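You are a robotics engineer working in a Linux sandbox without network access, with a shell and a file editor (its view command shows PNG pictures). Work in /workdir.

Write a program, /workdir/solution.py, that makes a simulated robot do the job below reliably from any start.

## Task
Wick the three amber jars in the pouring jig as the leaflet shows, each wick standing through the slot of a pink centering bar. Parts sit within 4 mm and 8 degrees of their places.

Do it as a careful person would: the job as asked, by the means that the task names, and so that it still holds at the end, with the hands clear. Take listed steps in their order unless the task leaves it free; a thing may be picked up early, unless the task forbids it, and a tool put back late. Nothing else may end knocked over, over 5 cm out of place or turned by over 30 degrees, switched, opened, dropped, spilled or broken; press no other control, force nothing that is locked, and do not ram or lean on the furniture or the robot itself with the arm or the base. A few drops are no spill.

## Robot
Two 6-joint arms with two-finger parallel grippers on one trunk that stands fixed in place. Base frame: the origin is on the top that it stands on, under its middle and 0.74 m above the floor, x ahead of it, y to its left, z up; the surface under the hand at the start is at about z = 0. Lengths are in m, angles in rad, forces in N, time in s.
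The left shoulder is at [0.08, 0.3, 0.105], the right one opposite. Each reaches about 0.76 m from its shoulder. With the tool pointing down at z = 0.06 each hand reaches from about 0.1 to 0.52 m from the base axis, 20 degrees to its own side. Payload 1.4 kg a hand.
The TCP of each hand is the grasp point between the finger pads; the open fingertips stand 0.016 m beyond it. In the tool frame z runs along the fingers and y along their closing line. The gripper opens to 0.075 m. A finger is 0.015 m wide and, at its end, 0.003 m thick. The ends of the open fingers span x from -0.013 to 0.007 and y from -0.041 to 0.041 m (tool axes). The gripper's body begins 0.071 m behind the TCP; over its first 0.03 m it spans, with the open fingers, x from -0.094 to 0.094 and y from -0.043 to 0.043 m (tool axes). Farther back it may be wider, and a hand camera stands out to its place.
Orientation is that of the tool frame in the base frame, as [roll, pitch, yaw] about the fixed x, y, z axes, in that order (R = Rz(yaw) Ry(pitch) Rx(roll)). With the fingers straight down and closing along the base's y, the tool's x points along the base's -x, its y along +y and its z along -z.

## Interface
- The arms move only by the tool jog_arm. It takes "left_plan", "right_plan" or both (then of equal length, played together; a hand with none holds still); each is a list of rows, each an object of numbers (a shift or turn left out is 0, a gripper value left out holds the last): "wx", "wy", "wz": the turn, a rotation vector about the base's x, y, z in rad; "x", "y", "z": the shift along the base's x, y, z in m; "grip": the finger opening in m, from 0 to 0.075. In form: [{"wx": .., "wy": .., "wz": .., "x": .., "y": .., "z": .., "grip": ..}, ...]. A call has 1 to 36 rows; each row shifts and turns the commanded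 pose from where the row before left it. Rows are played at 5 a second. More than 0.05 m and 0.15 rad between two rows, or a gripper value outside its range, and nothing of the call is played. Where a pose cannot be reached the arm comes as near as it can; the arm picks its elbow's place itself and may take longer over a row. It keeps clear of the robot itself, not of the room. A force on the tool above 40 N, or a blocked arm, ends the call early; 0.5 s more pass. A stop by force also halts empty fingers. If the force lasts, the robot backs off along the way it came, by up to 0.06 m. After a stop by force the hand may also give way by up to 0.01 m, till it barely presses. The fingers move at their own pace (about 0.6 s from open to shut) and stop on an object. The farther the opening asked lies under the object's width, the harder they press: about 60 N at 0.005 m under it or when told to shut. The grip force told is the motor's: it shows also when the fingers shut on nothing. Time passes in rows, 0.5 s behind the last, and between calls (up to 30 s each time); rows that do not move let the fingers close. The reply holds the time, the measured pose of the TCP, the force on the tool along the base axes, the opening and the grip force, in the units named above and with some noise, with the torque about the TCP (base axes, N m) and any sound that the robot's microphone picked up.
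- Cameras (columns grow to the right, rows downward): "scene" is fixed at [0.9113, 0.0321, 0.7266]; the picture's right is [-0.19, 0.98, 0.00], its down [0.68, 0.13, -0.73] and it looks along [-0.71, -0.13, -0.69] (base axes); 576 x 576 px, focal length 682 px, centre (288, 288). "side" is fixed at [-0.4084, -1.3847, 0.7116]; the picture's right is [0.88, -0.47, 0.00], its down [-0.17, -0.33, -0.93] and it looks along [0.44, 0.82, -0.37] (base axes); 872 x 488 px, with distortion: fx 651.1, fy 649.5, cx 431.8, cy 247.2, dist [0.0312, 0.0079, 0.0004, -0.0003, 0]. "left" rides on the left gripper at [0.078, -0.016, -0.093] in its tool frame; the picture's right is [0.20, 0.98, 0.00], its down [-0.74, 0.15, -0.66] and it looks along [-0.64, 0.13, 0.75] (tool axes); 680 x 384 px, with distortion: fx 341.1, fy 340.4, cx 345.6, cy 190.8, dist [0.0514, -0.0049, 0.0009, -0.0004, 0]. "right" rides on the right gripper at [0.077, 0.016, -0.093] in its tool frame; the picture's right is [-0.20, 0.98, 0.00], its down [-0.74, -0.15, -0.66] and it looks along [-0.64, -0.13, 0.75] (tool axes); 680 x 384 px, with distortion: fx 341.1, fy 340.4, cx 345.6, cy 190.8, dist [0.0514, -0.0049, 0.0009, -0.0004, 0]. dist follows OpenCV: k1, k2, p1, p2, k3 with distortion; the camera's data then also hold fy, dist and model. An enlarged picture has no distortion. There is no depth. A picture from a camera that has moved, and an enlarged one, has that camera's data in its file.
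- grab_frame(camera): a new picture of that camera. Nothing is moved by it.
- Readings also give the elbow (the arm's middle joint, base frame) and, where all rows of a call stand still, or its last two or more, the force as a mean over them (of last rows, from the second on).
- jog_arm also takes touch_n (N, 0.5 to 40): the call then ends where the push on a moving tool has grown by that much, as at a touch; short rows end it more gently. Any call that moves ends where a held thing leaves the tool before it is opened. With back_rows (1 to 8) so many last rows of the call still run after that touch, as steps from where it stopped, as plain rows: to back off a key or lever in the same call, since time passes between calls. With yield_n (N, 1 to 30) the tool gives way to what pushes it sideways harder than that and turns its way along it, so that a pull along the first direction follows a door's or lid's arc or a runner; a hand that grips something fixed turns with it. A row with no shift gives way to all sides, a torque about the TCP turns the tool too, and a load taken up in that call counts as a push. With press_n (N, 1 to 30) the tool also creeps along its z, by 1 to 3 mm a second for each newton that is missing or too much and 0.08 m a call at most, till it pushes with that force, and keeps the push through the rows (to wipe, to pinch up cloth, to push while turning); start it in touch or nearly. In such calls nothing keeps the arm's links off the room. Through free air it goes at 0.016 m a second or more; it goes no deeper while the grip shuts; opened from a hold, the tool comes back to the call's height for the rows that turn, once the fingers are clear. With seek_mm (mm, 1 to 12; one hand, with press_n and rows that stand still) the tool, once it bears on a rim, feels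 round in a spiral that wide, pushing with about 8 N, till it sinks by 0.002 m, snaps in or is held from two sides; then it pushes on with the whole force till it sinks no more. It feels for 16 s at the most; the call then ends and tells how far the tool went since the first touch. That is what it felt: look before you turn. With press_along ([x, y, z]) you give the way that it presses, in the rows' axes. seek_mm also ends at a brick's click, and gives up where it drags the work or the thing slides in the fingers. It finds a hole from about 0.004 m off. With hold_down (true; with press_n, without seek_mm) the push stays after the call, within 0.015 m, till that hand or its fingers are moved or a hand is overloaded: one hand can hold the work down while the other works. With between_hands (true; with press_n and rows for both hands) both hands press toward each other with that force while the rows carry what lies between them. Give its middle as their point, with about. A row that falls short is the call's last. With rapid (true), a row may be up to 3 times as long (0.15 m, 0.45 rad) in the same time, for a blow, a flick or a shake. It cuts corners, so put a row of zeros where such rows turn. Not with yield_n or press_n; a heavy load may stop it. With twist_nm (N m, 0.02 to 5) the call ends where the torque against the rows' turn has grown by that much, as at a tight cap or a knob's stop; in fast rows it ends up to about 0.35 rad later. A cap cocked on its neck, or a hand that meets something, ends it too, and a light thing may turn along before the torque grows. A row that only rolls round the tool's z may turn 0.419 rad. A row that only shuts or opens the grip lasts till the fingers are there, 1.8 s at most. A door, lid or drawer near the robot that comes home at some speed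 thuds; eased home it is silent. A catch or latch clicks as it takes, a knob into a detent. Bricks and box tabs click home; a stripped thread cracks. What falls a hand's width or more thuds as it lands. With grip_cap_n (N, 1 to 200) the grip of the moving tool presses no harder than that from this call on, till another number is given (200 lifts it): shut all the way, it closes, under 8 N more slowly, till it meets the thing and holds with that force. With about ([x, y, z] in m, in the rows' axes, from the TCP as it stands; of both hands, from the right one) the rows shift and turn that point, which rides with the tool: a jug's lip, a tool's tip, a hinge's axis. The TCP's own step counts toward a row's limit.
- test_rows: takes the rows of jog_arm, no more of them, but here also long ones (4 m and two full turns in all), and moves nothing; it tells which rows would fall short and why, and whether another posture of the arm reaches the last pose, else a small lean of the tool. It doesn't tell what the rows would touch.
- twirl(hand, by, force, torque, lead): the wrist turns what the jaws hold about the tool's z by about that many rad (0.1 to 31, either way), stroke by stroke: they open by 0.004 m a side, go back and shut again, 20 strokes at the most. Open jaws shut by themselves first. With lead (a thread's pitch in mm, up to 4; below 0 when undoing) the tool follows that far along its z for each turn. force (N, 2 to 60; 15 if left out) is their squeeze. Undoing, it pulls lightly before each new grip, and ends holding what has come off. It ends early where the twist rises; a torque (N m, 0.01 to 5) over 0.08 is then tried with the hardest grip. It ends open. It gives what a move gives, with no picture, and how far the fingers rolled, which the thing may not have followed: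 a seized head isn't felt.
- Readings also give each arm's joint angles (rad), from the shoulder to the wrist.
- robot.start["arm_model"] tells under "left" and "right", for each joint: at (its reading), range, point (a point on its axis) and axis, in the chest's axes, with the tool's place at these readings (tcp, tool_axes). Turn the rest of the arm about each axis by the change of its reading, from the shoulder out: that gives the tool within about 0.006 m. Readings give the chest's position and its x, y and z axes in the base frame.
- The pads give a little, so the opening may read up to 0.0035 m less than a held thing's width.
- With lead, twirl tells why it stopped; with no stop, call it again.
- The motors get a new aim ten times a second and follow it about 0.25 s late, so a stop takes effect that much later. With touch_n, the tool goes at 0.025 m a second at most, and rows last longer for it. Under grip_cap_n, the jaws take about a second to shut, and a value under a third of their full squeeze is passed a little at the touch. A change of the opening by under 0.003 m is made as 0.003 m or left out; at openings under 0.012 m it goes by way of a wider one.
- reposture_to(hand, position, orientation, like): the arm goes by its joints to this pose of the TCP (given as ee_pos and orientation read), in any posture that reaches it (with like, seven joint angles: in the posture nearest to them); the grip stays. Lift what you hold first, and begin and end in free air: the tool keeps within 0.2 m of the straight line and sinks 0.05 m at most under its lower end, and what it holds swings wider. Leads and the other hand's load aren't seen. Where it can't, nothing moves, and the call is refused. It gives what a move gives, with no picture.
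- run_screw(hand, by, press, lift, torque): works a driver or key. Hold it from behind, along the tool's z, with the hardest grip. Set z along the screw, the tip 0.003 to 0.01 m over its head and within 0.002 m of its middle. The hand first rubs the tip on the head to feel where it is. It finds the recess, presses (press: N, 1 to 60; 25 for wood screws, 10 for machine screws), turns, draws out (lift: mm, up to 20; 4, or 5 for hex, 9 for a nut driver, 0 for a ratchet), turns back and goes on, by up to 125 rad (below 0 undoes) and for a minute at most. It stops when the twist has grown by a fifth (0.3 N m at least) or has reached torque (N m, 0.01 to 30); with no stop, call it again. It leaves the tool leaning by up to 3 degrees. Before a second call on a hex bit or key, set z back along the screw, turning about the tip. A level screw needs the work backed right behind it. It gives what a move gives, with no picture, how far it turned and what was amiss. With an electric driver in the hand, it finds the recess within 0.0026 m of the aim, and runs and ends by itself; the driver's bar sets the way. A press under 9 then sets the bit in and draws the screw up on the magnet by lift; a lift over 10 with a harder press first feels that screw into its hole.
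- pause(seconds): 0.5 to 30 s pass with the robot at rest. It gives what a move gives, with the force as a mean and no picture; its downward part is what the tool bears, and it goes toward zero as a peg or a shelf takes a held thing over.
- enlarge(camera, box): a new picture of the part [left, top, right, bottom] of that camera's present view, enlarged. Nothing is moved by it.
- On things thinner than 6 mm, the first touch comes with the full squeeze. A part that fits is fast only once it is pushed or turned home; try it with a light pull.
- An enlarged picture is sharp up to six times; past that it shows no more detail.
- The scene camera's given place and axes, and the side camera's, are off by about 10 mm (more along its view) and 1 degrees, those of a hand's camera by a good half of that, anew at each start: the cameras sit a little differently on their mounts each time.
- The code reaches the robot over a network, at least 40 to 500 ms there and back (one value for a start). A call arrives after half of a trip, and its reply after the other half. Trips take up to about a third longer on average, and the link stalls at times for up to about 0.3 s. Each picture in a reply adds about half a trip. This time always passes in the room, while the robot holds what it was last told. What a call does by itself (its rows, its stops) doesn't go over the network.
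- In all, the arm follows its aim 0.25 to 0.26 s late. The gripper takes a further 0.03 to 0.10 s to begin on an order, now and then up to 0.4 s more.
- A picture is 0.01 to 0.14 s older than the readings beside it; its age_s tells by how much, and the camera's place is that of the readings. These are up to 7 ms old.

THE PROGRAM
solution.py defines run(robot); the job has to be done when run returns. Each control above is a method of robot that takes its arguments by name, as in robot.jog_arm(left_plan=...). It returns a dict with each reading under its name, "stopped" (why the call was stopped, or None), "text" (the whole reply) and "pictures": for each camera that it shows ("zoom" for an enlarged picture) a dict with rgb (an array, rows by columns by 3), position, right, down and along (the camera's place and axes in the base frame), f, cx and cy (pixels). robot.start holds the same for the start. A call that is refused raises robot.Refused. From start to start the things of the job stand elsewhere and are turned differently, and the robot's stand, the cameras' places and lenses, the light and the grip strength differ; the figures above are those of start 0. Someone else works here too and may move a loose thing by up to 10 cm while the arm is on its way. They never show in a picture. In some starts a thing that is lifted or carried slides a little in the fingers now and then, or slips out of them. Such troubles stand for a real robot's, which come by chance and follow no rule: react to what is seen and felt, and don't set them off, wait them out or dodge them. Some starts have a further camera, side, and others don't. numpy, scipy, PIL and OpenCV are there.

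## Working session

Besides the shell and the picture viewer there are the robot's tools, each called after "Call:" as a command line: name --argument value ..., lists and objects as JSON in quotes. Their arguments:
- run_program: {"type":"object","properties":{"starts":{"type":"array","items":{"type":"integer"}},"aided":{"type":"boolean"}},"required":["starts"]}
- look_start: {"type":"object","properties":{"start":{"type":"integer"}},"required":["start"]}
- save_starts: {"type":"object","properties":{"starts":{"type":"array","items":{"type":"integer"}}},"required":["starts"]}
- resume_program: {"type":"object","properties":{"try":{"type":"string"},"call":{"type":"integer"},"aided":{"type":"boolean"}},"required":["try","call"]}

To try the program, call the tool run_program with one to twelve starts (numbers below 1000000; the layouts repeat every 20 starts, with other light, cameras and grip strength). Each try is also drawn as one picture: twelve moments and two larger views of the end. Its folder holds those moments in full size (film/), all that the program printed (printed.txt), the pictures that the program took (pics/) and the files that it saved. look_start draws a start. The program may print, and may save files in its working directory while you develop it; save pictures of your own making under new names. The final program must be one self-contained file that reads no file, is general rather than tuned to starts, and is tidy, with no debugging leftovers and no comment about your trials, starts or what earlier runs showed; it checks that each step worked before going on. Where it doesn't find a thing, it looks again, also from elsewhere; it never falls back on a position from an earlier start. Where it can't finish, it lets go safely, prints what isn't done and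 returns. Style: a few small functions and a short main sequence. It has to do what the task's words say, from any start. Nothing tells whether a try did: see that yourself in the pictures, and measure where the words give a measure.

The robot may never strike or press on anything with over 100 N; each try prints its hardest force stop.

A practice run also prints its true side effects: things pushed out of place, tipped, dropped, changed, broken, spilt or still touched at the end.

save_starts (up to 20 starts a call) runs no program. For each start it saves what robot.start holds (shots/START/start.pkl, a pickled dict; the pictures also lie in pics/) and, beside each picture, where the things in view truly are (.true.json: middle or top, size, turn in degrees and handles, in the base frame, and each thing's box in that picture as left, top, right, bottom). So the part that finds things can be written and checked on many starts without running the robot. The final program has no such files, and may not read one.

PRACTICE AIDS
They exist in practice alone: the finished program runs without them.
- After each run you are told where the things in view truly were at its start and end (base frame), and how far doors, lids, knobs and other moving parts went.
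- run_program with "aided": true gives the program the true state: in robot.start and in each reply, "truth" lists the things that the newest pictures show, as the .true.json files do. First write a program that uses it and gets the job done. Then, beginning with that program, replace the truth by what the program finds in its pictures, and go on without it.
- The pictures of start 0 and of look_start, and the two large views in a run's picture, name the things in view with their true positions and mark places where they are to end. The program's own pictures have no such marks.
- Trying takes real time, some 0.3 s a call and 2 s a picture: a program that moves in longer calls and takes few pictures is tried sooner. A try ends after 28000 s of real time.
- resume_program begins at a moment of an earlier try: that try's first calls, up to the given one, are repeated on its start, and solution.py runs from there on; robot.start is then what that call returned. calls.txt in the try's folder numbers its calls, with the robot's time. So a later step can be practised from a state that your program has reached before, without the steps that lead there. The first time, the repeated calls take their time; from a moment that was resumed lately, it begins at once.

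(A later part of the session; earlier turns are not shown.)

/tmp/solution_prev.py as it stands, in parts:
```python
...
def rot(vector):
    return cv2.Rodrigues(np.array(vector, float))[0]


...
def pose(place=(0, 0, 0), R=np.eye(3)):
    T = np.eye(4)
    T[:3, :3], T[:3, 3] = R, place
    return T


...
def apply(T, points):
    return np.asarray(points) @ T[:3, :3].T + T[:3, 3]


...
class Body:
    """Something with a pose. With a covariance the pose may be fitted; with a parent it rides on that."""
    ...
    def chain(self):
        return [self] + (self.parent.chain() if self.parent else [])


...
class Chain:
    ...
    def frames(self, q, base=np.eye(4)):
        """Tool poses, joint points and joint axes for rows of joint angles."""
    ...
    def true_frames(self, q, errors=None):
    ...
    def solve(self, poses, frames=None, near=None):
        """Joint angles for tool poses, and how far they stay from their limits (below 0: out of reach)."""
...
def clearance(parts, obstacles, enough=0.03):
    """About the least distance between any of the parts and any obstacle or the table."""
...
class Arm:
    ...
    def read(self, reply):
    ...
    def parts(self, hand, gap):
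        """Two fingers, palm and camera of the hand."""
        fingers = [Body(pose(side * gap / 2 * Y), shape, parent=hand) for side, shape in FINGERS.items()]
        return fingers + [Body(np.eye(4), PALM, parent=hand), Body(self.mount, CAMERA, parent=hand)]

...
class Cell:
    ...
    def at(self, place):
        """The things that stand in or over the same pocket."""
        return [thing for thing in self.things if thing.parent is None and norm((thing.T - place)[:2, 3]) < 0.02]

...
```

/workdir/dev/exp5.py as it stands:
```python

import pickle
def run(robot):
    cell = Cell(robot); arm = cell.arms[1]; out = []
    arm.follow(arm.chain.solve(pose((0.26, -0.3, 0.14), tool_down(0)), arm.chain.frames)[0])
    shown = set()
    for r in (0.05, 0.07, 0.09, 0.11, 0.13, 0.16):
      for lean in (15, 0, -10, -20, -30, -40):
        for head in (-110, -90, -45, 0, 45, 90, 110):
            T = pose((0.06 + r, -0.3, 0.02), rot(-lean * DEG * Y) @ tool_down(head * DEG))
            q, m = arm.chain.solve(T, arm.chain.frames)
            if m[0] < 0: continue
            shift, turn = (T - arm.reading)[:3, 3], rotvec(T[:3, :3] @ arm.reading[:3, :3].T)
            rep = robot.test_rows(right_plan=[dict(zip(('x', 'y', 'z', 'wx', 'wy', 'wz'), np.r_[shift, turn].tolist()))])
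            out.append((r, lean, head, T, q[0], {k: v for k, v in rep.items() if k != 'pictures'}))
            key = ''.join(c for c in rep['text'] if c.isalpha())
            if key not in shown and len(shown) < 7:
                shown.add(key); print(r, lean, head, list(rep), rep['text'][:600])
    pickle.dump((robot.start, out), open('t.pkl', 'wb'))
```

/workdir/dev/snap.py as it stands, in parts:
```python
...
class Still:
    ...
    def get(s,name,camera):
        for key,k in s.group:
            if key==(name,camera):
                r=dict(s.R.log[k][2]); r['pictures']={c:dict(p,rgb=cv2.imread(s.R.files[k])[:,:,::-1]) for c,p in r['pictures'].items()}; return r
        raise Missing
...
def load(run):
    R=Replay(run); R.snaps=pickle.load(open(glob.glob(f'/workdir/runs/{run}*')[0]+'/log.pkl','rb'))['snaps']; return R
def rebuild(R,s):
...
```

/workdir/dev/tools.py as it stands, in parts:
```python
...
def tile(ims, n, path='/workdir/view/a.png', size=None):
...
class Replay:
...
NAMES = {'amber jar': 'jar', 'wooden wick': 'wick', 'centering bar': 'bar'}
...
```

```bash
cd /workdir; grep -v "grip\|fix \|settle" runs/011_start0/dbg.txt | sed -n '/#4[0-9][0-9] PLAN right bar/,$p' | cut -c1-260 | tail -62
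```

```text
#470 #480   advance short -0.3 [0.0 -0.5 0.3|0.4 -0.0 -0.1]
#483   look hand [-0.4 0.2 0.1|-0.1 -0.1 -0.1] | bar 0.82 err(-0.4 -0.4 0.0 y0 t0/0 z81) d[-0.4 2.0 0.3|0.1 -0.0 1.4]
#489 PLAN right bar [ 328. -300.   20.] -> [ 277. -163.   81.]  g4 cost 2.4
#493   look hand [0.1 -0.1 0.0|-0.0 0.0 -0.0] | bar 0.77 err(-0.1 -0.3 0.1 y0 t0/0 z20) d[-0.1 0.3 0.1|-0.1 0.3 -0.1]
#498   look hand [0.1 -0.3 -0.0|0.0 0.0 -0.0] | bar 0.78 err(-0.0 -0.2 0.1 y0 t0/0 z20) d[0.0 -0.0 0.0|0.1 0.3 0.0]
#501 #506   advance short -1.0 [1.4 0.9 0.9|-0.1 0.0 -0.0]
#509   look hand [0.0 0.2 0.1|0.0 -0.0 -0.0] | bar 0.67 err(-0.3 0.5 -0.2 y0 t0/0 z137) held[-2.1 0.1 -1.3|0.1 -0.1 -0.1] | wick 0.72 err(-0.4 -0.7 -0.6 y-0 t0/0 z69) d[0.0 0.1 0.1|0.2 -0.1 0.2] | jar 0.63 err(0.1 -0.4 -0.2 t0/0 z48) d[-0.1 -0.1 -0.1|-0.1 -0.1
#513   look hand [-0.3 0.4 0.2|-0.0 0.0 -0.0] | bar 0.66 err(-0.7 -0.3 -0.2 y0 t0/0 z132) held[-2.1 0.2 -1.3|-0.1 -0.1 -0.1] | wick 0.72 err(-0.4 -0.8 -0.6 y-0 t0/0 z69) d[0.1 -0.0 -0.0|0.2 -0.1 -0.1] | jar 0.61 err(0.2 -0.4 -0.2 t0/0 z48) d[0.0 -0.1 0.0|0.0 -
#516 #521   advance short -0.2 [0.7 0.3 0.1|0.0 0.2 0.3]
#521 #530   advance short 0.3 [-1.0 0.3 -0.1|-0.1 0.1 -0.1]
#533   look hand [-0.2 -0.1 0.2|0.0 -0.1 0.0] | bar 0.75 err(-0.4 -0.1 -0.3 y0 t5/6 z84) d[-0.0 -0.8 2.4|-1.4 5.1 -1.6]
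#539 PLAN right bar [ 221. -351.   12.] -> [437. -75.  26.] relay g12 cost 4.5
#543   look hand [0.2 0.1 -0.5|0.1 0.0 -0.0] | bar 0.68 err(0.3 -0.2 0.2 y0 t90/90 z12) d[-0.0 -0.1 -0.1|0.2 0.0 0.2]
#547   look hand [-0.0 0.3 -0.3|0.1 -0.0 -0.1] | bar 0.69 err(0.2 -0.1 0.1 y0 t90/90 z12) d[-0.1 -0.1 -0.0|0.3 -0.1 0.2]
#550 #555   advance short 0.6 [-0.1 -0.7 -0.5|0.3 -0.1 -0.1]
#558   look hand [0.0 -1.2 0.5|0.0 -0.1 0.2] | bar 0.71 err(-0.2 -0.2 -0.4 y0 t38/38 z37) held[-0.1 -0.2 1.6|-0.0 -0.1 0.0]
#566   look hand [0.1 0.2 0.2|-0.0 -0.0 0.0] | bar 0.72 err(-0.2 -0.2 0.7 y0 t38/38 z34) held[-0.1 -0.2 1.7|-0.1 -0.1 -0.0]
#569 #571   advance short 0.6 [0.6 -0.4 -0.4|-0.0 0.0 0.0]
#574   look hand [0.4 -0.0 0.2|-0.0 0.1 -0.1] | bar 0.74 err(0.2 0.2 -0.0 y0 t0/0 z20) d[-0.0 5.8 -0.0|-0.1 -0.2 2.2]
#580 PLAN right bar [431. -74.  20.] -> [277.  13.  81.]  g4 cost 2.9
#584   look hand [0.2 -0.0 -0.0|-0.0 -0.0 -0.0] | bar 0.79 err(0.3 0.0 0.1 y0 t0/0 z20) d[-0.2 -0.1 0.1|-0.2 -0.2 -0.0]
#592   look hand [-0.1 0.2 -0.2|0.0 -0.0 -0.0] | bar 0.79 err(0.3 -0.3 0.1 y0 t0/0 z20) d[-0.3 -0.1 0.0|-0.1 -0.1 0.0]
#595 #601   advance short 0.5 [-0.5 -0.4 -0.5|-0.0 -0.2 0.0]
#604   look hand [0.0 0.1 -0.0|0.0 -0.0 -0.0] | bar 0.71 err(-0.6 -0.5 0.4 y0 t1/1 z132) held[0.7 0.1 0.1|-0.1 0.5 -0.0] | jar 0.64 err(-0.3 -0.1 -0.1 t0/0 z48) d[0.2 -0.0 0.0|0.1 0.1 -0.0] | wick 0.61 err(-0.6 -1.2 -0.5 y2 t0/0 z69) d[0.4 0.1 -0.3|-0.0 -0.4 2
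#612   look hand [0.1 -0.6 -0.5|0.1 -0.1 0.0] | bar 0.74 err(-0.4 -0.5 -0.0 y0 t1/1 z134) held[0.8 0.2 0.0|0.0 0.6 -0.0] | jar 0.61 err(-0.3 -0.1 -0.2 t0/0 z48) d[-0.0 -0.1 -0.1|0.1 -0.0 -0.0] | wick 0.59 err(-0.6 -1.2 -0.6 y2 t0/0 z69) d[-0.0 -0.0 -0.1|0.1 -0
#619   look hand [-0.4 0.0 -0.5|0.1 -0.0 -0.0] | bar 0.69 err(-0.7 -0.1 -0.7 y0 t0/1 z133) held[0.8 0.2 -0.0|0.0 0.6 -0.1] | jar 0.62 err(-0.3 -0.2 -0.3 t0/0 z48) d[0.1 -0.0 -0.1|0.1 0.1 -0.0] | wick 0.59 err(-0.7 -1.3 -0.7 y2 t0/0 z69) d[0.1 -0.0 -0.0|0.1 -0.
#622 #628   advance short -0.5 [-0.2 -0.4 0.6|0.1 -0.0 0.1]
#628 #637   advance short 1.5 [1.0 -1.4 -1.6|0.7 0.3 -0.0]
#640   look hand [-0.4 0.4 0.4|-0.0 0.1 -0.0] | bar 0.80 err(0.1 -0.3 0.2 y-0 t0/0 z81) d[1.1 1.4 -1.2|0.3 -0.1 -1.0]
#646   look hand [0.4 1.4 0.1|-0.0 0.0 -0.0] | jar 0.59 err(0.3 -0.3 -0.2 t0/0 z48) d[-0.0 -0.4 0.1|0.3 -0.0 -0.0] | bar 0.74 err(-0.0 -0.4 0.0 y0 t0/0 z81) d[-0.1 0.2 -0.2|-0.0 0.0 0.1] | wick 0.74 err(0.2 0.1 -0.4 y2 t0/0 z69) d[-0.4 -0.1 0.3|0.4 -0.2 0.2]
#649   look hand [0.1 0.2 -0.1|0.0 -0.0 -0.0] | wick 0.81 err(-0.3 -0.4 -0.2 y1 t0/0 z69) d[0.7 -2.1 0.5|0.3 -0.2 1.7] | bar 0.71 err(-0.6 -0.2 -0.1 y0 t0/0 z81) d[0.2 0.2 -0.1|-0.0 -0.0 -1.1] | jar 0.53 err(-0.0 -0.4 -0.3 t3/0 z48) d[-0.4 -1.6 -0.1|2.1 -1.6 0
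#652   look hand [0.1 0.0 -0.1|-0.0 -0.0 -0.0] | wick 0.75 err(0.3 -0.6 -0.2 y2 t0/0 z69) d[-0.2 -0.3 0.4|0.2 -0.2 7.7] | bar 0.70 err(0.4 0.4 -0.0 y-0 t0/0 z81) d[-0.5 1.2 -2.7|0.2 -0.2 16.2] | jar 0.58 err(0.1 0.5 -0.1 t0/0 z48) d[-0.1 -0.1 0.1|-0.1 -0.2 -0.
#655 PLAN right wick [ 277. -163.   69.] -> [ 277. -163.   69.]  g1 cost 0.7
#659   look hand [-0.2 -0.0 -0.2|-0.0 -0.0 0.0] | wick 0.84 err(0.2 -0.7 -0.4 y1 t0/0 z69) d[0.0 -0.1 -0.2|0.1 -0.3 -0.6]
#663   look hand [0.1 0.5 0.2|-0.1 0.0 -0.0] | wick 0.85 err(0.2 -0.7 -0.4 y1 t0/0 z69) d[0.0 -0.1 -0.0|0.1 -0.1 -0.0]
#666 #671   advance short -0.2 [0.7 -0.3 0.2|-0.1 -0.4 -0.1]
#674   look hand [0.0 0.0 -0.0|0.0 0.0 -0.0] | wick 0.63 err(-0.2 -0.2 -0.7 y-0 t1/1 z138) held[0.1 -0.0 -0.6|-0.1 0.3 -0.4] | bar 0.05 FAR(280 -156 80) d[0.9 -1.4 -1.1|0.0 0.1 1.8] | jar 0.41 err(-0.3 -0.6 1.0 t1/0 z48) d[-0.4 0.2 1.2|-0.7 -0.5 0.0]
#682   look hand [0.0 0.0 -0.0|0.0 0.0 -0.0] | wick 0.64 err(-0.2 -0.0 -1.1 y-0 t0/0 z135) held[-0.5 0.0 0.3|-0.0 0.7 -0.5] | bar 0.07 err(-2.2 -0.3 -23.1 y18 t0/2 z104) d[0.5 1.6 1.0|-0.0 -0.0 2.7] | jar 0.38 err(-0.1 -0.4 2.0 t1/0 z48) d[0.3 0.1 1.0|-1.0 0.6
#686   look hand [0.0 0.0 0.0|-0.0 -0.0 0.0] | wick 0.64 err(0.4 -0.4 -1.5 y0 t0/0 z135) held[-0.5 0.1 0.8|0.2 0.8 -0.6] | bar 0.16 err(-2.9 0.5 -21.1 y15 t0/2 z103) d[0.4 1.7 1.0|-0.3 0.1 -3.1] | jar 0.40 err(-0.2 -0.6 2.5 t1/0 z48) d[-0.1 -0.1 0.5|-1.0 1.1 -
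#689 #702   advance short -0.5 [0.1 -0.1 0.5|0.1 -0.0 0.2]
#705   look hand [-0.1 0.1 0.1|-0.1 -0.0 0.0] | wick 0.86 err(0.1 -0.7 -0.5 y1 t0/0 z69) d[-0.5 0.0 0.0|0.0 -0.3 -0.1]
#711 PLAN right bar [ 274. -161.   82.] -> [ 277. -163.   81.]  g4 cost 0.8
#715   look hand [-0.0 -0.0 -0.1|-0.0 -0.0 -0.0] | bar 0.74 err(0.4 0.5 0.1 y-0 t0/0 z81) d[-1.9 -2.9 -0.9|0.0 0.1 -15.6]
#719   look hand [-0.1 -0.1 -0.2|0.0 -0.1 0.0] | bar 0.71 err(0.3 0.4 0.0 y-0 t0/0 z81) d[-0.0 0.0 -0.0|-0.1 0.1 0.0]
#722 #727   advance short 0.4 [0.1 0.3 -0.5|0.0 0.1 0.1]
#730   look hand [0.2 0.1 0.0|0.0 0.0 -0.0] | bar 0.63 err(-0.7 0.5 0.3 y0 t1/1 z133) held[-1.3 0.1 0.1|-0.1 -0.7 -0.1] | wick 0.72 err(0.3 -0.6 -0.5 y-0 t0/0 z69) d[-0.1 0.2 0.0|0.2 -0.2 0.2] | jar 0.62 err(0.3 -0.4 0.0 t0/0 z48) d[0.5 -0.1 -2.5|0.0 -0.0 -0.0
#737   look hand [-0.1 0.4 0.2|-0.0 -0.0 -0.0] | bar 0.67 err(-0.3 0.3 -0.4 y0 t0/0 z132) held[-1.4 0.1 0.2|-0.1 -0.8 -0.1] | wick 0.72 err(0.3 -0.6 -0.5 y-0 t0/0 z69) d[0.0 0.0 -0.0|0.2 -0.2 0.1] | jar 0.63 err(0.3 -0.4 -0.2 t0/0 z48) d[-0.0 -0.0 -0.2|-0.0 -0
#740 #744   advance short -1.6 [0.1 -0.0 1.6|0.1 0.2 0.3]
#744 #753   advance short 0.3 [0.1 0.1 -0.4|0.1 0.2 0.1]
#756   look hand [0.0 -0.0 0.3|-0.0 -0.0 -0.0] | bar 0.73 err(0.1 0.0 -0.2 y-0 t6/6 z84) d[0.2 -1.2 2.5|-0.5 5.7 -0.1]
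#762 PLAN right bar [ 278. -163.   84.] -> [ 277. -163.   81.]  g4 cost 0.7
#766   look hand [-0.0 0.0 0.1|-0.0 -0.0 -0.0] | bar 0.79 err(-0.0 0.1 -0.1 y-0 t6/6 z84) d[0.0 0.1 0.1|-0.0 5.7 0.0]
#770   look hand [0.2 -0.5 -0.1|0.1 -0.1 0.1] | bar 0.77 err(0.0 0.4 0.1 y-0 t6/6 z84) d[0.4 -0.1 0.2|0.0 5.8 -0.0]
#773 #778   advance short -0.2 [-0.2 -0.0 0.2|0.1 0.0 0.2]
#781   look hand [-0.0 0.2 0.1|0.1 0.0 -0.0] | bar 0.67 err(-0.4 -0.0 0.2 y0 t0/1 z135) held[-0.3 0.2 -0.2|0.0 -0.1 -0.0] | wick 0.73 err(-0.4 0.1 -0.5 y1 t0/0 z69) d[0.3 0.4 -0.0|0.1 -0.2 -0.2] | jar 0.62 err(-0.4 0.3 -0.2 t0/0 z48) d[0.1 -0.4 -0.0|-0.0 -0.0 
#789   look hand [0.2 -0.1 0.1|0.0 -0.0 0.0] | bar 0.65 err(-0.2 0.6 -0.5 y0 t0/0 z132) held[-0.2 0.1 -0.2|0.0 -0.1 -0.0] | wick 0.72 err(-0.4 0.1 -0.5 y0 t0/0 z69) d[-0.0 -0.0 -0.0|0.1 -0.3 -0.3] | jar 0.61 err(-0.4 0.3 -0.2 t0/0 z48) d[0.0 0.0 0.0|-0.0 -0.0 
#792 #796   advance short -0.7 [0.7 -0.3 0.6|0.0 -0.1 0.2]
#796 #803   advance short 0.3 [-0.8 -0.4 -0.2|-0.1 0.0 -0.0]
#806   look hand [-0.3 0.1 0.2|-0.1 -0.1 -0.1] | bar 0.77 err(-0.3 0.4 0.0 y-0 t0/0 z81) d[-0.4 -0.3 -0.3|0.0 0.1 -0.1]
#812   look hand [0.1 0.0 0.0|0.1 0.0 -0.0] | jar 0.59 err(0.3 -0.3 -0.1 t0/0 z48) d[0.0 0.0 0.0|0.4 0.0 -0.0] | bar 0.74 err(-0.0 -0.3 0.0 y-0 t0/0 z81) d[0.0 -0.0 -0.0|0.0 -0.0 -0.0] | wick 0.74 err(0.2 0.0 -0.2 y1 t0/0 z69) d[0.0 -0.0 0.1|0.2 -0.3 -0.2]
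#815   look hand [0.0 0.0 -0.1|0.0 0.0 0.0] | wick 0.80 err(-0.5 -0.4 -0.4 y1 t0/0 z69) d[0.0 -0.1 -0.1|0.1 -0.1 0.1] | bar 0.71 err(-0.7 -0.3 -0.1 y0 t0/0 z81) d[-0.1 0.0 -0.0|-0.0 -0.1 -0.0] | jar 0.52 err(-0.1 -0.5 -0.4 t3/0 z48) d[0.0 -0.1 -0.1|2.0 -1.8 0.
#818   look hand [0.0 -0.0 -0.0|0.0 -0.0 0.0] | wick 0.79 err(-0.3 0.3 -0.3 y2 t0/0 z69) d[-0.2 0.1 0.2|0.2 -0.2 1.8] | bar 0.65 err(-0.3 0.4 -0.2 y-0 t0/0 z81) d[0.0 -0.0 -0.2|-0.0 -0.0 -0.0] | jar 0.54 err(-0.7 0.3 -0.4 t2/0 z48) d[-0.3 0.1 -0.2|-1.2 -2.1 0.
```

```bash
cd /workdir/dev; export OMP_NUM_THREADS=1; cat > trace.py <<'E'
"""trace.py RUN [from to]: prints each change of the true poses of the parts."""
from tools import *
R=Replay(sys.argv[1]); a,b=(int(sys.argv[2]),int(sys.argv[3])) if len(sys.argv)>2 else (0,9999)
known=[]
for n,e in enumerate(R.log):
    if not isinstance(e[2],dict) or not e[2].get('pictures'): continue
    for t in e[2].get('truth') or []:
        if t['name'] not in NAMES: continue
        v=np.r_[np.array(t['centre'])*1000,t['yaw']*(t['name']!='amber jar')/2,t['tilt']/2]
        near=[k for k in known if k[0]==t['name'] and np.abs(k[1]-v).max()<1.6]
        if not near:
            known=[k for k in known if not(k[0]==t['name'] and np.abs(k[1]-v)[:2].max()<15)]+[(t['name'],v)]
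            if a<=n<=b: print('#%d'%n,NAMES[t['name']],v[:3].astype(int),'yaw',t['yaw'],'tilt',t['tilt'])
E
python3 trace.py 011_start0 500 660; echo; python3 trace.py 011_start7 380 760
```

```text
#508 bar [ 281 -157  137] yaw -90.0 tilt 0
#513 bar [ 281 -157  132] yaw -90.0 tilt 0
#533 bar [ 281 -157   84] yaw -92.0 tilt 6
#557 bar [442 -70  37] yaw 72.0 tilt 38
#566 bar [440 -70  34] yaw 72.0 tilt 38
#574 bar [434 -69  20] yaw 74.0 tilt 0
#574 bar [ 279 -158   81] yaw -75.0 tilt 0
#574 wick [ 280 -157   69] yaw -84.0 tilt 0
#603 bar [277  18 132] yaw 90.0 tilt 1
#612 bar [283  18 134] yaw 90.0 tilt 1
#619 bar [282  18 132] yaw 90.0 tilt 0
#640 bar [280  18  81] yaw 89.0 tilt 0

#385 bar [282 -52 131] yaw -89.0 tilt 2
#390 bar [278 -56 131] yaw -90.0 tilt 0
#408 bar [281 -57  84] yaw -89.0 tilt 6
#433 bar [279 -57 137] yaw -90.0 tilt 1
#442 bar [279 -56 132] yaw -90.0 tilt 0
#462 bar [279 -59  81] yaw -90.0 tilt 0
#488 bar [279  30 131] yaw 90.0 tilt 1
#511 bar [280  30  81] yaw 90.0 tilt 0
#535 bar [412  -9  39] yaw -169.0 tilt 38
#544 bar [409 -10  35] yaw -168.0 tilt 38
#552 bar [410 -17  20] yaw -168.0 tilt 0
#578 bar [281 119 134] yaw 91.0 tilt 1
#587 bar [281 116 133] yaw 90.0 tilt 0
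#608 bar [281 117  84] yaw 90.0 tilt 6
#632 bar [280 117 132] yaw 90.0 tilt 0
#660 bar [281 117  84] yaw 90.0 tilt 6
#684 bar [279 117 133] yaw 90.0 tilt 0
#693 bar [282 118 132] yaw 90.0 tilt 0
#714 bar [281 118  81] yaw 90.0 tilt 0
```

```bash
cd /workdir/dev; export OMP_NUM_THREADS=1; cat > t19.py <<'E'
from snap import *
R=load('011_start0')
s=[s for s in R.snaps if s['n']==558][0]; c,arm,things=rebuild(R,s)
near=[t for t in c.things if norm((t.T[:2,3]-(0.277,-0.163)))<0.02]
for n in range(533,576):
    e=R.log[n]
    if e[0]!='jog_arm' or 'right_plan' not in e[1]: continue
    prev=[R.log[k][2] for k in range(n) if R.log[k][0]=='jog_arm'][-1]
    arm.load=None; arm.read(prev); T=arm.reading; out=[]
    for row in e[1]['right_plan']:
        T=pose(T[:3,3]+[row.get(k,0) for k in 'xyz'], rot([row.get(k,0) for k in ('wx','wy','wz')])@T[:3,:3])
        q=arm.chain.solve(T,arm.chain.frames,arm.q)[0][0]; arm.q=q; H=arm.chain.true_frames(q[None])[0][0]
        out.append(min(clearance([p],near,0.1) if apply(p.T,p.shape.cloud)[:,2].min()>0.05 else 0.1 for p in arm.parts(Body(H),arm.gap)))
    print(n,len(out),(H[:3,3]*1000).round(),H[:3,2].round(2),H[:3,0].round(2),'min %.0f'%(min(out)*1000), 'F',e[2]['right_contact_force'])
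_, pts, axes = arm.chain.frames(arm.chain.at[None]); print(apply(inv(arm.chain.tool),pts[0])*1000)
E
python3 t19.py
```

```text
536 19 [ 427. -355.  170.] [ 0.27  0.54 -0.8 ] [-0.02 -0.82 -0.56] min 15 F [1.3, -0.9, 0.6]
537 2 [ 424. -355.  173.] [ 0.26  0.54 -0.8 ] [-0.02 -0.82 -0.57] min 100 F [0.5, -0.2, -0.3]
539 2 [ 424. -355.  173.] [ 0.26  0.54 -0.8 ] [-0.02 -0.82 -0.57] min 100 F [-0.7, 0.5, -0.3]
540 29 [ 221. -350.   73.] [-0.   -0.02 -1.  ] [-0.99  0.16 -0.  ] min 60 F [0.3, -0.4, 0.2]
546 2 [ 221. -351.   65.] [ 0.  0. -1.] [-0.99  0.16 -0.  ] min 52 F [-0.5, 0.1, 0.0]
550 1 [ 221. -352.   57.] [-0.   -0.01 -1.  ] [-0.99  0.16 -0.  ] min 100 F [0.5, 0.7, -0.4]
551 1 [ 221. -352.   50.] [ 0. -0. -1.] [-0.99  0.16 -0.  ] min 100 F [0.3, 0.1, 0.5]
552 1 [ 221. -352.   42.] [ 0. -0. -1.] [-0.99  0.16 -0.  ] min 100 F [1.3, 0.1, 1.1]
553 1 [ 221. -351.   35.] [ 0.  0. -1.] [-0.99  0.16 -0.  ] min 100 F [-1.3, -0.6, 0.7]
554 1 [ 221. -351.   28.] [ 0.    0.01 -1.  ] [-0.99  0.16 -0.  ] min 98 F [-0.2, 0.5, 1.1]
555 2 [ 221. -352.   28.] [ 0.01  0.   -1.  ] [-0.99  0.16 -0.  ] min 99 F [-0.2, -0.5, 0.7]
556 31 [425. -72.  48.] [ 0.75 -0.24 -0.62] [-0.31 -0.95 -0.  ] min 4 F [0.3, 0.2, 0.8]
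561 1 [423. -71.  45.] [ 0.75 -0.25 -0.62] [-0.31 -0.95  0.01] min 2 F [0.4, -0.3, 0.4]
562 1 [423. -71.  45.] [ 0.75 -0.25 -0.62] [-0.31 -0.95  0.01] min 2 F [0.4, -1.4, 0.4]
563 1 [423. -71.  45.] [ 0.75 -0.25 -0.62] [-0.31 -0.95  0.01] min 2 F [0.2, 1.3, -0.2]
564 1 [423. -71.  45.] [ 0.75 -0.25 -0.62] [-0.31 -0.95  0.01] min 2 F [0.5, 1.7, 0.7]
565 1 [423. -71.  45.] [ 0.75 -0.25 -0.62] [-0.31 -0.95  0.01] min 2 F [0.6, 0.4, -0.5]
569 1 [423. -71.  41.] [ 0.75 -0.25 -0.62] [-0.31 -0.95  0.01] min 1 F [-0.2, 0.9, 0.5]
570 1 [423. -71.  36.] [ 0.75 -0.25 -0.62] [-0.31 -0.95  0.  ] min 1 F [0.9, 0.7, 1.7]
571 2 [422. -71.  37.] [ 0.75 -0.25 -0.62] [-0.31 -0.95  0.  ] min 1 F [-0.3, 0.7, -0.1]
572 2 [413. -68.  44.] [ 0.75 -0.25 -0.62] [-0.31 -0.95  0.  ] min -5 F [0.7, 2.9, -0.4]
573 3 [389. -59.  61.] [ 0.75 -0.24 -0.62] [-0.31 -0.95  0.  ] min -6 F [0.3, 1.0, -0.9]
[[ 338.57   -4.44   66.05]
 [ 318.45   -4.06   25.21]
 [ 206.9    -2.08 -214.08]
 [ -43.96    0.34 -240.28]
 [ -83.46    0.33 -166.27]
 [ -43.96   -0.02 -130.98]]
```

```bash
cd /workdir/dev; export OMP_NUM_THREADS=1; python3 - <<'E'
from tools import *
R=Replay('011_start0')
ims=[]
for n in [557,558,559,560,566,567,574,575,576]:
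    if n in R.files:
        print(n,R.log[n][0],R.log[n][1]); ims.append(cv2.imread(R.files[n]))
tile(ims,3,size=(520,300))
E
ls /workdir/runs/011_start0/film
```

```text
557 grab_frame {'camera': 'right'}
558 enlarge {'camera': 'left', 'box': [221, 93, 357, 170]}
559 enlarge {'camera': 'right', 'box': [79, 0, 590, 289]}
560 enlarge {'camera': 'scene', 'box': [216, 369, 331, 484]}
566 enlarge {'camera': 'left', 'box': [222, 92, 358, 169]}
567 enlarge {'camera': 'right', 'box': [80, 0, 588, 287]}
574 enlarge {'camera': 'left', 'box': [222, 80, 358, 157]}
575 enlarge {'camera': 'right', 'box': [129, 0, 552, 239]}
576 enlarge {'camera': 'scene', 'box': [216, 376, 331, 491]}
00_0s.png
01_52s.png
02_110s.png
03_170s.png
04_248s.png
05_347s.png
06_448s.png
07_601s.png
08_684s.png
09_786s.png
10_893s.png
11_1027s.png
```

View /workdir/view/a.png

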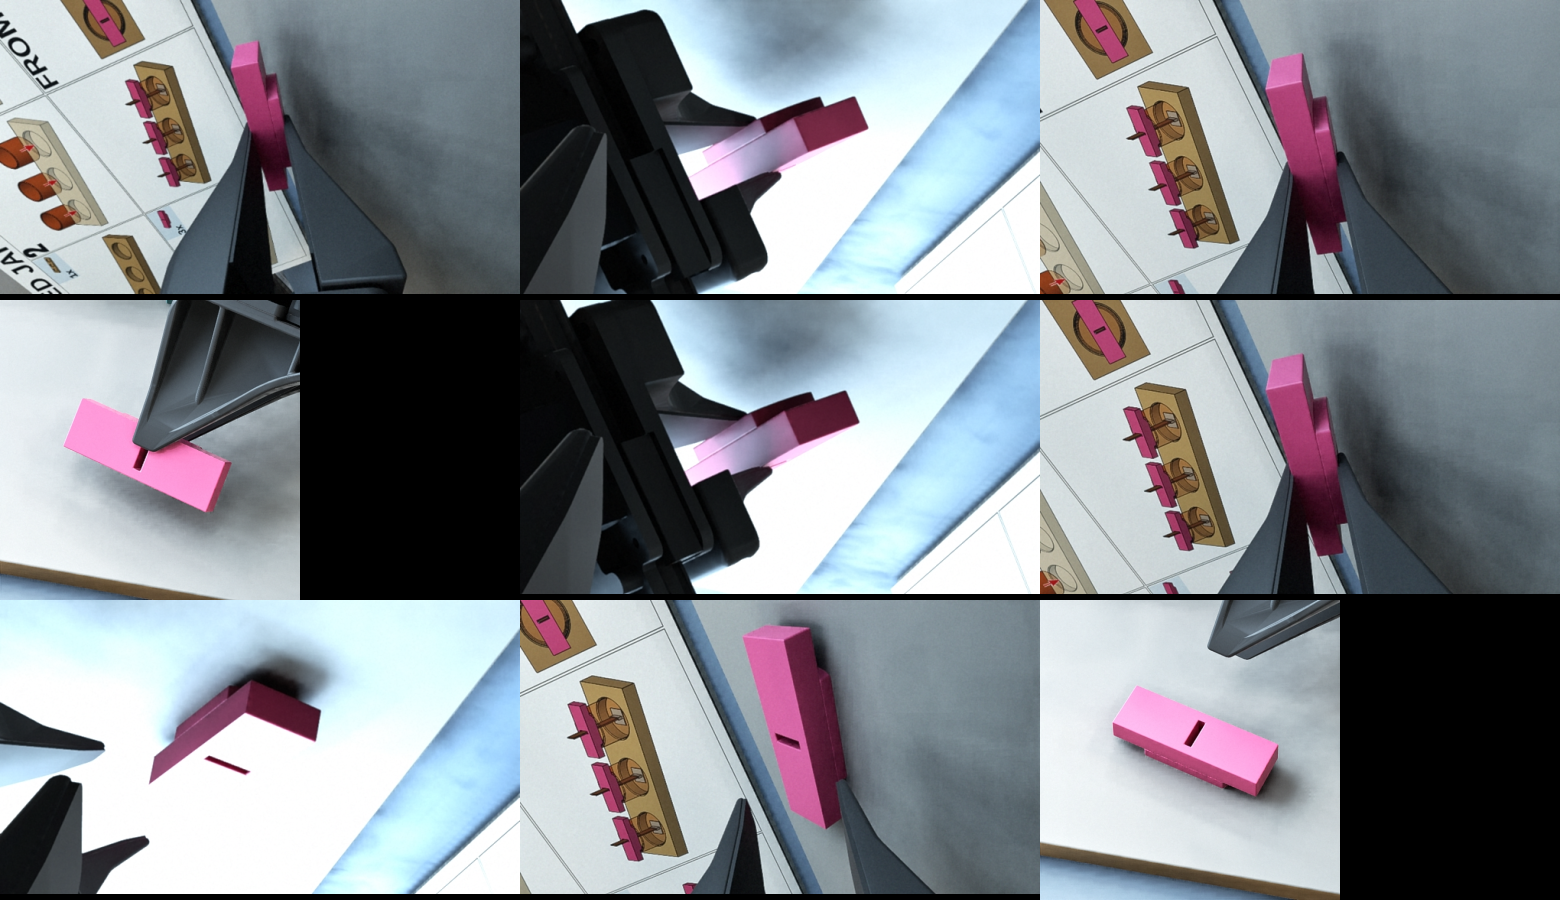

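```bash
cd /workdir/dev; export OMP_NUM_THREADS=1; python3 trace.py 011_start2 0 170 | head -30; echo; python3 trace.py 011_start0 0 230 | tail -n +10;  echo; python3 trace.py 011_start8 0 230 | tail -n +10; echo;  python3 trace.py 011_start6 430 480; grep -h "tool" ../runs/011_start{0,2,6}/dbg.txt | head -3; python3 - <<'E'
from tools import *
for run in ('011_start0','011_start2','011_start6'):
    R=Replay(run)
    for n,e in enumerate(R.log):
        if isinstance(e[2],dict) and e[2].get('stopped') and 'left' in e[2]['stopped']:
            side=[k for k in e[1] if 'plan' in k][0].split('_')[0]
            print(run,n,e[2]['stopped'],len(e[1][side+'_plan']),R.log[n-1][2][side+'_ee_pos'],e[2][side+'_ee_pos'],e[2]['t']-R.log[n-1][2]['t'],e[2][side+'_finger_gap'], [k for k in e[2] if 'sound' in k], e[2]['text'][-200:])
E
```

```text
#3 jar [285 180  42] yaw -90.0 tilt 0
#3 wick [395  15  58] yaw -82.0 tilt 0
#3 bar [ 252 -304    8] yaw 0.0 tilt 0
#3 jar [391 121  42] yaw 41.0 tilt 0
#3 wick [395 -45  58] yaw -100.0 tilt 0
#3 bar [ 242 -223   20] yaw 106.0 tilt 0
#3 jar [476 134  42] yaw -1.0 tilt 0
#3 wick [ 395 -105   58] yaw -87.0 tilt 0
#3 bar [ 478 -242   20] yaw 62.0 tilt 0
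#77 jar [282 -19  76] yaw -122.0 tilt 0
#86 jar [281 -21  74] yaw -123.0 tilt 0
#99 jar [280 -20  48] yaw -123.0 tilt 0
#122 jar [280  68  74] yaw 20.0 tilt 0
#141 jar [280  67  48] yaw 20.0 tilt 0
#165 jar [482 208  40] yaw -5.0 tilt 91

#46 jar [280  20  77] yaw -177.0 tilt 1
#55 jar [281  17  72] yaw -176.0 tilt 1
#70 jar [281  18  48] yaw -177.0 tilt 0
#127 jar [280 -69  71] yaw -123.0 tilt 1
#132 jar [281 -70  73] yaw -123.0 tilt 0
#144 jar [281 -70  48] yaw -123.0 tilt 0

#79 jar [ 228 -209   78] yaw -12.0 tilt 0
#84 jar [ 229 -208   72] yaw -12.0 tilt 1
#97 jar [ 230 -207   48] yaw -11.0 tilt 0
#132 jar [ 229 -122   78] yaw -40.0 tilt 1
#141 jar [ 230 -120   71] yaw -41.0 tilt 0
#155 jar [ 231 -120   48] yaw -41.0 tilt 0
#187 jar [227 -29  79] yaw 51.0 tilt 0
#195 jar [230 -31  71] yaw 51.0 tilt 1
#205 jar [230 -31  48] yaw 51.0 tilt 0
#230 wick [ 228 -209  137] yaw -90.0 tilt 0

#448 bar [ 398 -348   11] yaw 30.0 tilt 7
#473 bar [229  18 133] yaw 90.0 tilt 1
#479 bar [230  18 131] yaw 90.0 tilt 1
#364   STOPPED stopped in row 2 (right hand): the force on the tool passed its limit at 41 N (the readings are from after the stop); the commanded pose is now the measured one
#433   STOPPED stopped in row 2 (right hand): the force on the tool passed its limit at 45 N (the readings are from after the stop); the commanded pose is now the measured one
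#460   STOPPED stopped in row 2 (right hand): the force on the tool passed its limit at 42 N (the readings are from after the stop); the commanded pose is now the measured one
011_start0 206 stopped in row 5 (right hand): the held thing left the tool; the commanded pose is now the measured one 27 [0.4032, 0.0379, 0.0615] [0.4021, 0.0332, 0.1396] 2.6999999999999886 0.0 [] position: [-0.0001, -0.0, 0.105]
chest axes: [[1.0, 0.0, 0.0], [0.0, 1.0, 0.0], [0.0, 0.0, 1.0]]
stopped in row 5 (right hand): the held thing left the tool; the commanded pose is now the measured one
011_start2 164 stopped in row 7 (left hand): the held thing left the tool; the commanded pose is now the measured one 34 [0.4743, 0.1311, 0.0617] [0.4741, 0.1332, 0.1839] 2.8999999999999773 0.0 [] osition: [0.0001, 0.0001, 0.1051]
chest axes: [[1.0, 0.0, 0.0], [0.0, 1.0, 0.0], [0.0, 0.0, 1.0]]
stopped in row 7 (left hand): the held thing left the tool; the commanded pose is now the measured one
011_start6 447 stopped in row 9 (right hand): the held thing left the tool; the commanded pose is now the measured one 36 [0.412, -0.3383, 0.0296] [0.4125, -0.3269, 0.1561] 2.7000000000000455 0.0 [] sition: [0.0002, 0.0001, 0.1049]
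chest axes: [[1.0, 0.0, 0.0], [0.0, 1.0, 0.0], [0.0, 0.0, 1.0]]
stopped in row 9 (right hand): the held thing left the tool; the commanded pose is now the measured one
```

```bash
cd /workdir/dev; export OMP_NUM_THREADS=1; python3 trace.py 011_start0 0 230 | head -n 10; grep -B3 -A1 "not where\|been moved" ../runs/011_start{0,8}/dbg.txt -h | cut -c1-170; grep -h "FIND" ../runs/011_start{0,8}/dbg.txt | cut -c1-170 | head -20;  python3 trace.py 011_start8 0 230 | head -n 10
```

```text
#3 jar [291 152  42] yaw -158.0 tilt 0
#3 wick [395 -35  58] yaw -82.0 tilt 0
#3 bar [ 224 -346   12] yaw -9.0 tilt 90
#3 jar [385 130  42] yaw -90.0 tilt 0
#3 wick [395 -95  58] yaw -100.0 tilt 0
#3 bar [ 331 -295   20] yaw -88.0 tilt 0
#3 jar [405  40  42] yaw -90.0 tilt 0
#3 wick [ 395 -155   58] yaw -87.0 tilt 0
#3 bar [ 462 -291   20] yaw -27.0 tilt 0
#46 jar [280  20  77] yaw -177.0 tilt 1
#76   grip 75.0 -> 75.0 [0.0 0.0 0.0|0.0 0.0 0.0]
#78   fix False [0.0 -0.0 0.0|0.0 0.0 -0.0]
#79   look hand [2.2 -0.0 -1.2|0.0 -0.0 0.0] | jar 0.39 err(-0.4 -0.1 0.1 t1/0 z42) d[-0.9 0.3 -0.4|1.0 0.5 -0.0]
TROUBLE a jar is not where it was
#83   fix False [-0.0 0.0 -0.0|-0.0 -0.0 -0.0]
--
#150 PLAN right jar [403.  35.  42.] -> [ 277. -163.   48.]  g2 cost 1.2
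#150   grip 75.0 -> 75.0 [-0.0 0.0 -0.0|-0.0 0.0 -0.0]
#152   fix False [0.0 -0.0 0.0|0.0 -0.0 0.0]
TROUBLE a wick has been moved
#154   fix False [-0.0 0.0 0.0|-0.0 -0.0 -0.0]
--
#175   grip 75.0 -> 75.0 [-0.0 0.0 0.0|0.0 0.0 -0.0]
#177   fix False [-0.0 -0.0 -0.0|0.0 0.0 0.0]
#178   look hand [0.8 0.7 -1.1|-0.1 0.1 -0.0] | jar 0.42 err(0.0 -0.7 0.7 t1/0 z42) d[1.1 -0.6 0.5|-0.0 0.6 0.0]
TROUBLE a jar is not where it was
#182   fix False [0.0 -0.0 0.0|0.0 -0.0 -0.0]
--
#28   grip 75.0 -> 74.5 [-0.0 -0.0 0.0|0.0 0.0 -0.0]
#30   fix False [-0.0 -0.0 -0.0|0.0 0.0 -0.0]
#31   look hand [-1.1 -2.7 -0.6|-0.2 0.5 0.1] | jar 0.39 err(1.3 -1.3 0.1 t0/0 z42) d[0.7 -1.0 -0.7|0.0 0.2 -0.0]
TROUBLE a jar is not where it was
#35   fix True [-1.5 4.1 -5.8|-0.1 -0.5 0.2]
--
#103   grip 75.0 -> 75.1 [-0.0 0.0 0.0|-0.0 0.0 0.0]
#105   fix True [0.4 -0.4 0.5|0.2 -0.0 -0.1]
#106   look hand [-0.0 -0.0 0.0|-0.0 0.0 0.0] | jar 0.13 FAR(291 173 26) d[3.7 0.9 0.4|3.4 -3.8 -0.0]
TROUBLE a jar is not where it was
#109   fix True [0.1 0.0 0.1|0.0 -0.0 -0.0]
--
#161   grip 75.0 -> 75.1 [0.0 -0.0 0.0|0.0 0.0 0.0]
#163   fix False [0.0 -0.0 0.0|-0.0 -0.0 0.0]
#164   look hand [1.6 0.6 -0.9|-0.1 0.3 -0.1] | jar 0.28 err(14.9 -7.9 -5.8 t53/28 z39) d[8.2 0.8 -3.9|-0.5 -9.2 -0.0]
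TROUBLE a jar is not where it was
#168   fix False [-0.0 -0.0 -0.0|-0.0 -0.0 -0.0]
#28 FIND jar 0 -> 3 err(-0.9 3.9 -1.4 t1/0 z42) err(0.4 0.4 0.5 t1/0 z42) err(0.3 0.5 0.3 t1/0 z42)
#28 FIND wick 0 -> 3 err(0.2 0.1 0.0 y2 t0/0 z58) err(0.2 -0.2 1.1 y10 t0/0 z58) err(0.2 -0.2 -0.0 y1 t1/0 z58)
#28 FIND bar 0 -> 2 err(0.3 -0.1 -0.2 y-0 t0/0 z20) err(0.2 -0.2 -0.1 y0 t1/0 z20)
#87 FIND jar 2 -> 3 err(-0.7 -0.5 0.4 t2/0 z42)
#87 FIND bar 2 -> 2
#110 FIND bar 2 -> 3 err(0.3 -0.3 0.3 y0 t89/90 z12)
#158 FIND wick 2 -> 2
#175 FIND wick 2 -> 3 err(-0.1 0.5 0.1 y-0 t0/0 z58)
#186 FIND jar 2 -> 3 err(-0.4 -0.9 0.9 t1/0 z42)
#227 FIND jar 2 -> 3 err(-0.1 -2.1 0.5 t2/0 z42)
#28 FIND jar 0 -> 3 err(-3.9 -2.4 0.8 t0/0 z42) err(0.3 -0.4 0.8 t0/0 z42) FAR(290 169 27)
#28 FIND wick 0 -> 3 err(0.2 0.1 0.0 y0 t0/0 z58) err(0.4 0.2 -0.4 y-0 t0/0 z58) err(0.6 -0.1 0.1 y-3 t0/0 z58)
#28 FIND bar 0 -> 2 err(-0.5 0.1 0.6 y-0 t2/0 z20) err(0.1 -0.2 -0.2 y0 t1/0 z20)
#39 FIND jar 2 -> 3 err(0.3 -1.1 0.7 t1/0 z42)
#39 FIND bar 2 -> 2
#61 FIND bar 2 -> 3 err(-0.3 -0.1 0.4 y-0 t90/90 z12)
#113 FIND jar 2 -> 3 err(16.8 -6.1 3.0 t62/28 z39)
#172 FIND jar 2 -> 3 err(4.6 -0.7 -0.0 t29/28 z39)
#509 FIND bar 2 -> 3 err(0.1 -0.3 0.7 y0 t90/90 z12)
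#535 FIND bar 2 -> 3 err(0.0 -0.2 0.1 y-0 t90/90 z12)
#3 jar [295 144  39] yaw 82.0 tilt 28
#3 wick [345 -85  58] yaw -82.0 tilt 0
#3 bar [ 290 -367   20] yaw -50.0 tilt 0
#3 jar [384  23  42] yaw -34.0 tilt 0
#3 wick [ 345 -145   58] yaw -100.0 tilt 0
#3 bar [ 137 -312   12] yaw 85.0 tilt 90
#3 jar [ 417 -215   42] yaw -26.0 tilt 0
#3 wick [ 345 -205   58] yaw -87.0 tilt 0
#3 bar [ 373 -359   20] yaw 52.0 tilt 0
#79 jar [ 228 -209   78] yaw -12.0 tilt 0
```

```bash
cd /workdir/dev; export OMP_NUM_THREADS=1; python3 - <<'E'
from tools import *
ims=[]
for run,ns in (('011_start2',[29,30,32,35]),('011_start0',[151,152,79,80]),('011_start8',[31,32,33,164])):
    R=Replay(run)
    for n in ns:
        if n in R.files: print(run,n,R.log[n][0],R.log[n][1]); ims.append(cv2.imread(R.files[n]))
        else: print(run,n,'-')
tile(ims,3,size=(600,400))
E
```

```text
011_start2 29 grab_frame {'camera': 'left'}
011_start2 30 grab_frame {'camera': 'scene'}
011_start2 32 grab_frame {'camera': 'right'}
011_start2 35 grab_frame {'camera': 'scene'}
011_start0 151 grab_frame {'camera': 'right'}
011_start0 152 grab_frame {'camera': 'scene'}
011_start0 79 enlarge {'camera': 'left', 'box': [125, 0, 556, 243]}
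011_start0 80 enlarge {'camera': 'right', 'box': [407, 138, 543, 215]}
011_start8 31 enlarge {'camera': 'left', 'box': [212, 116, 365, 203]}
011_start8 32 enlarge {'camera': 'right', 'box': [152, 0, 583, 243]}
011_start8 33 enlarge {'camera': 'scene', 'box': [178, 178, 293, 293]}
011_start8 164 enlarge {'camera': 'left', 'box': [134, 0, 580, 252]}
```

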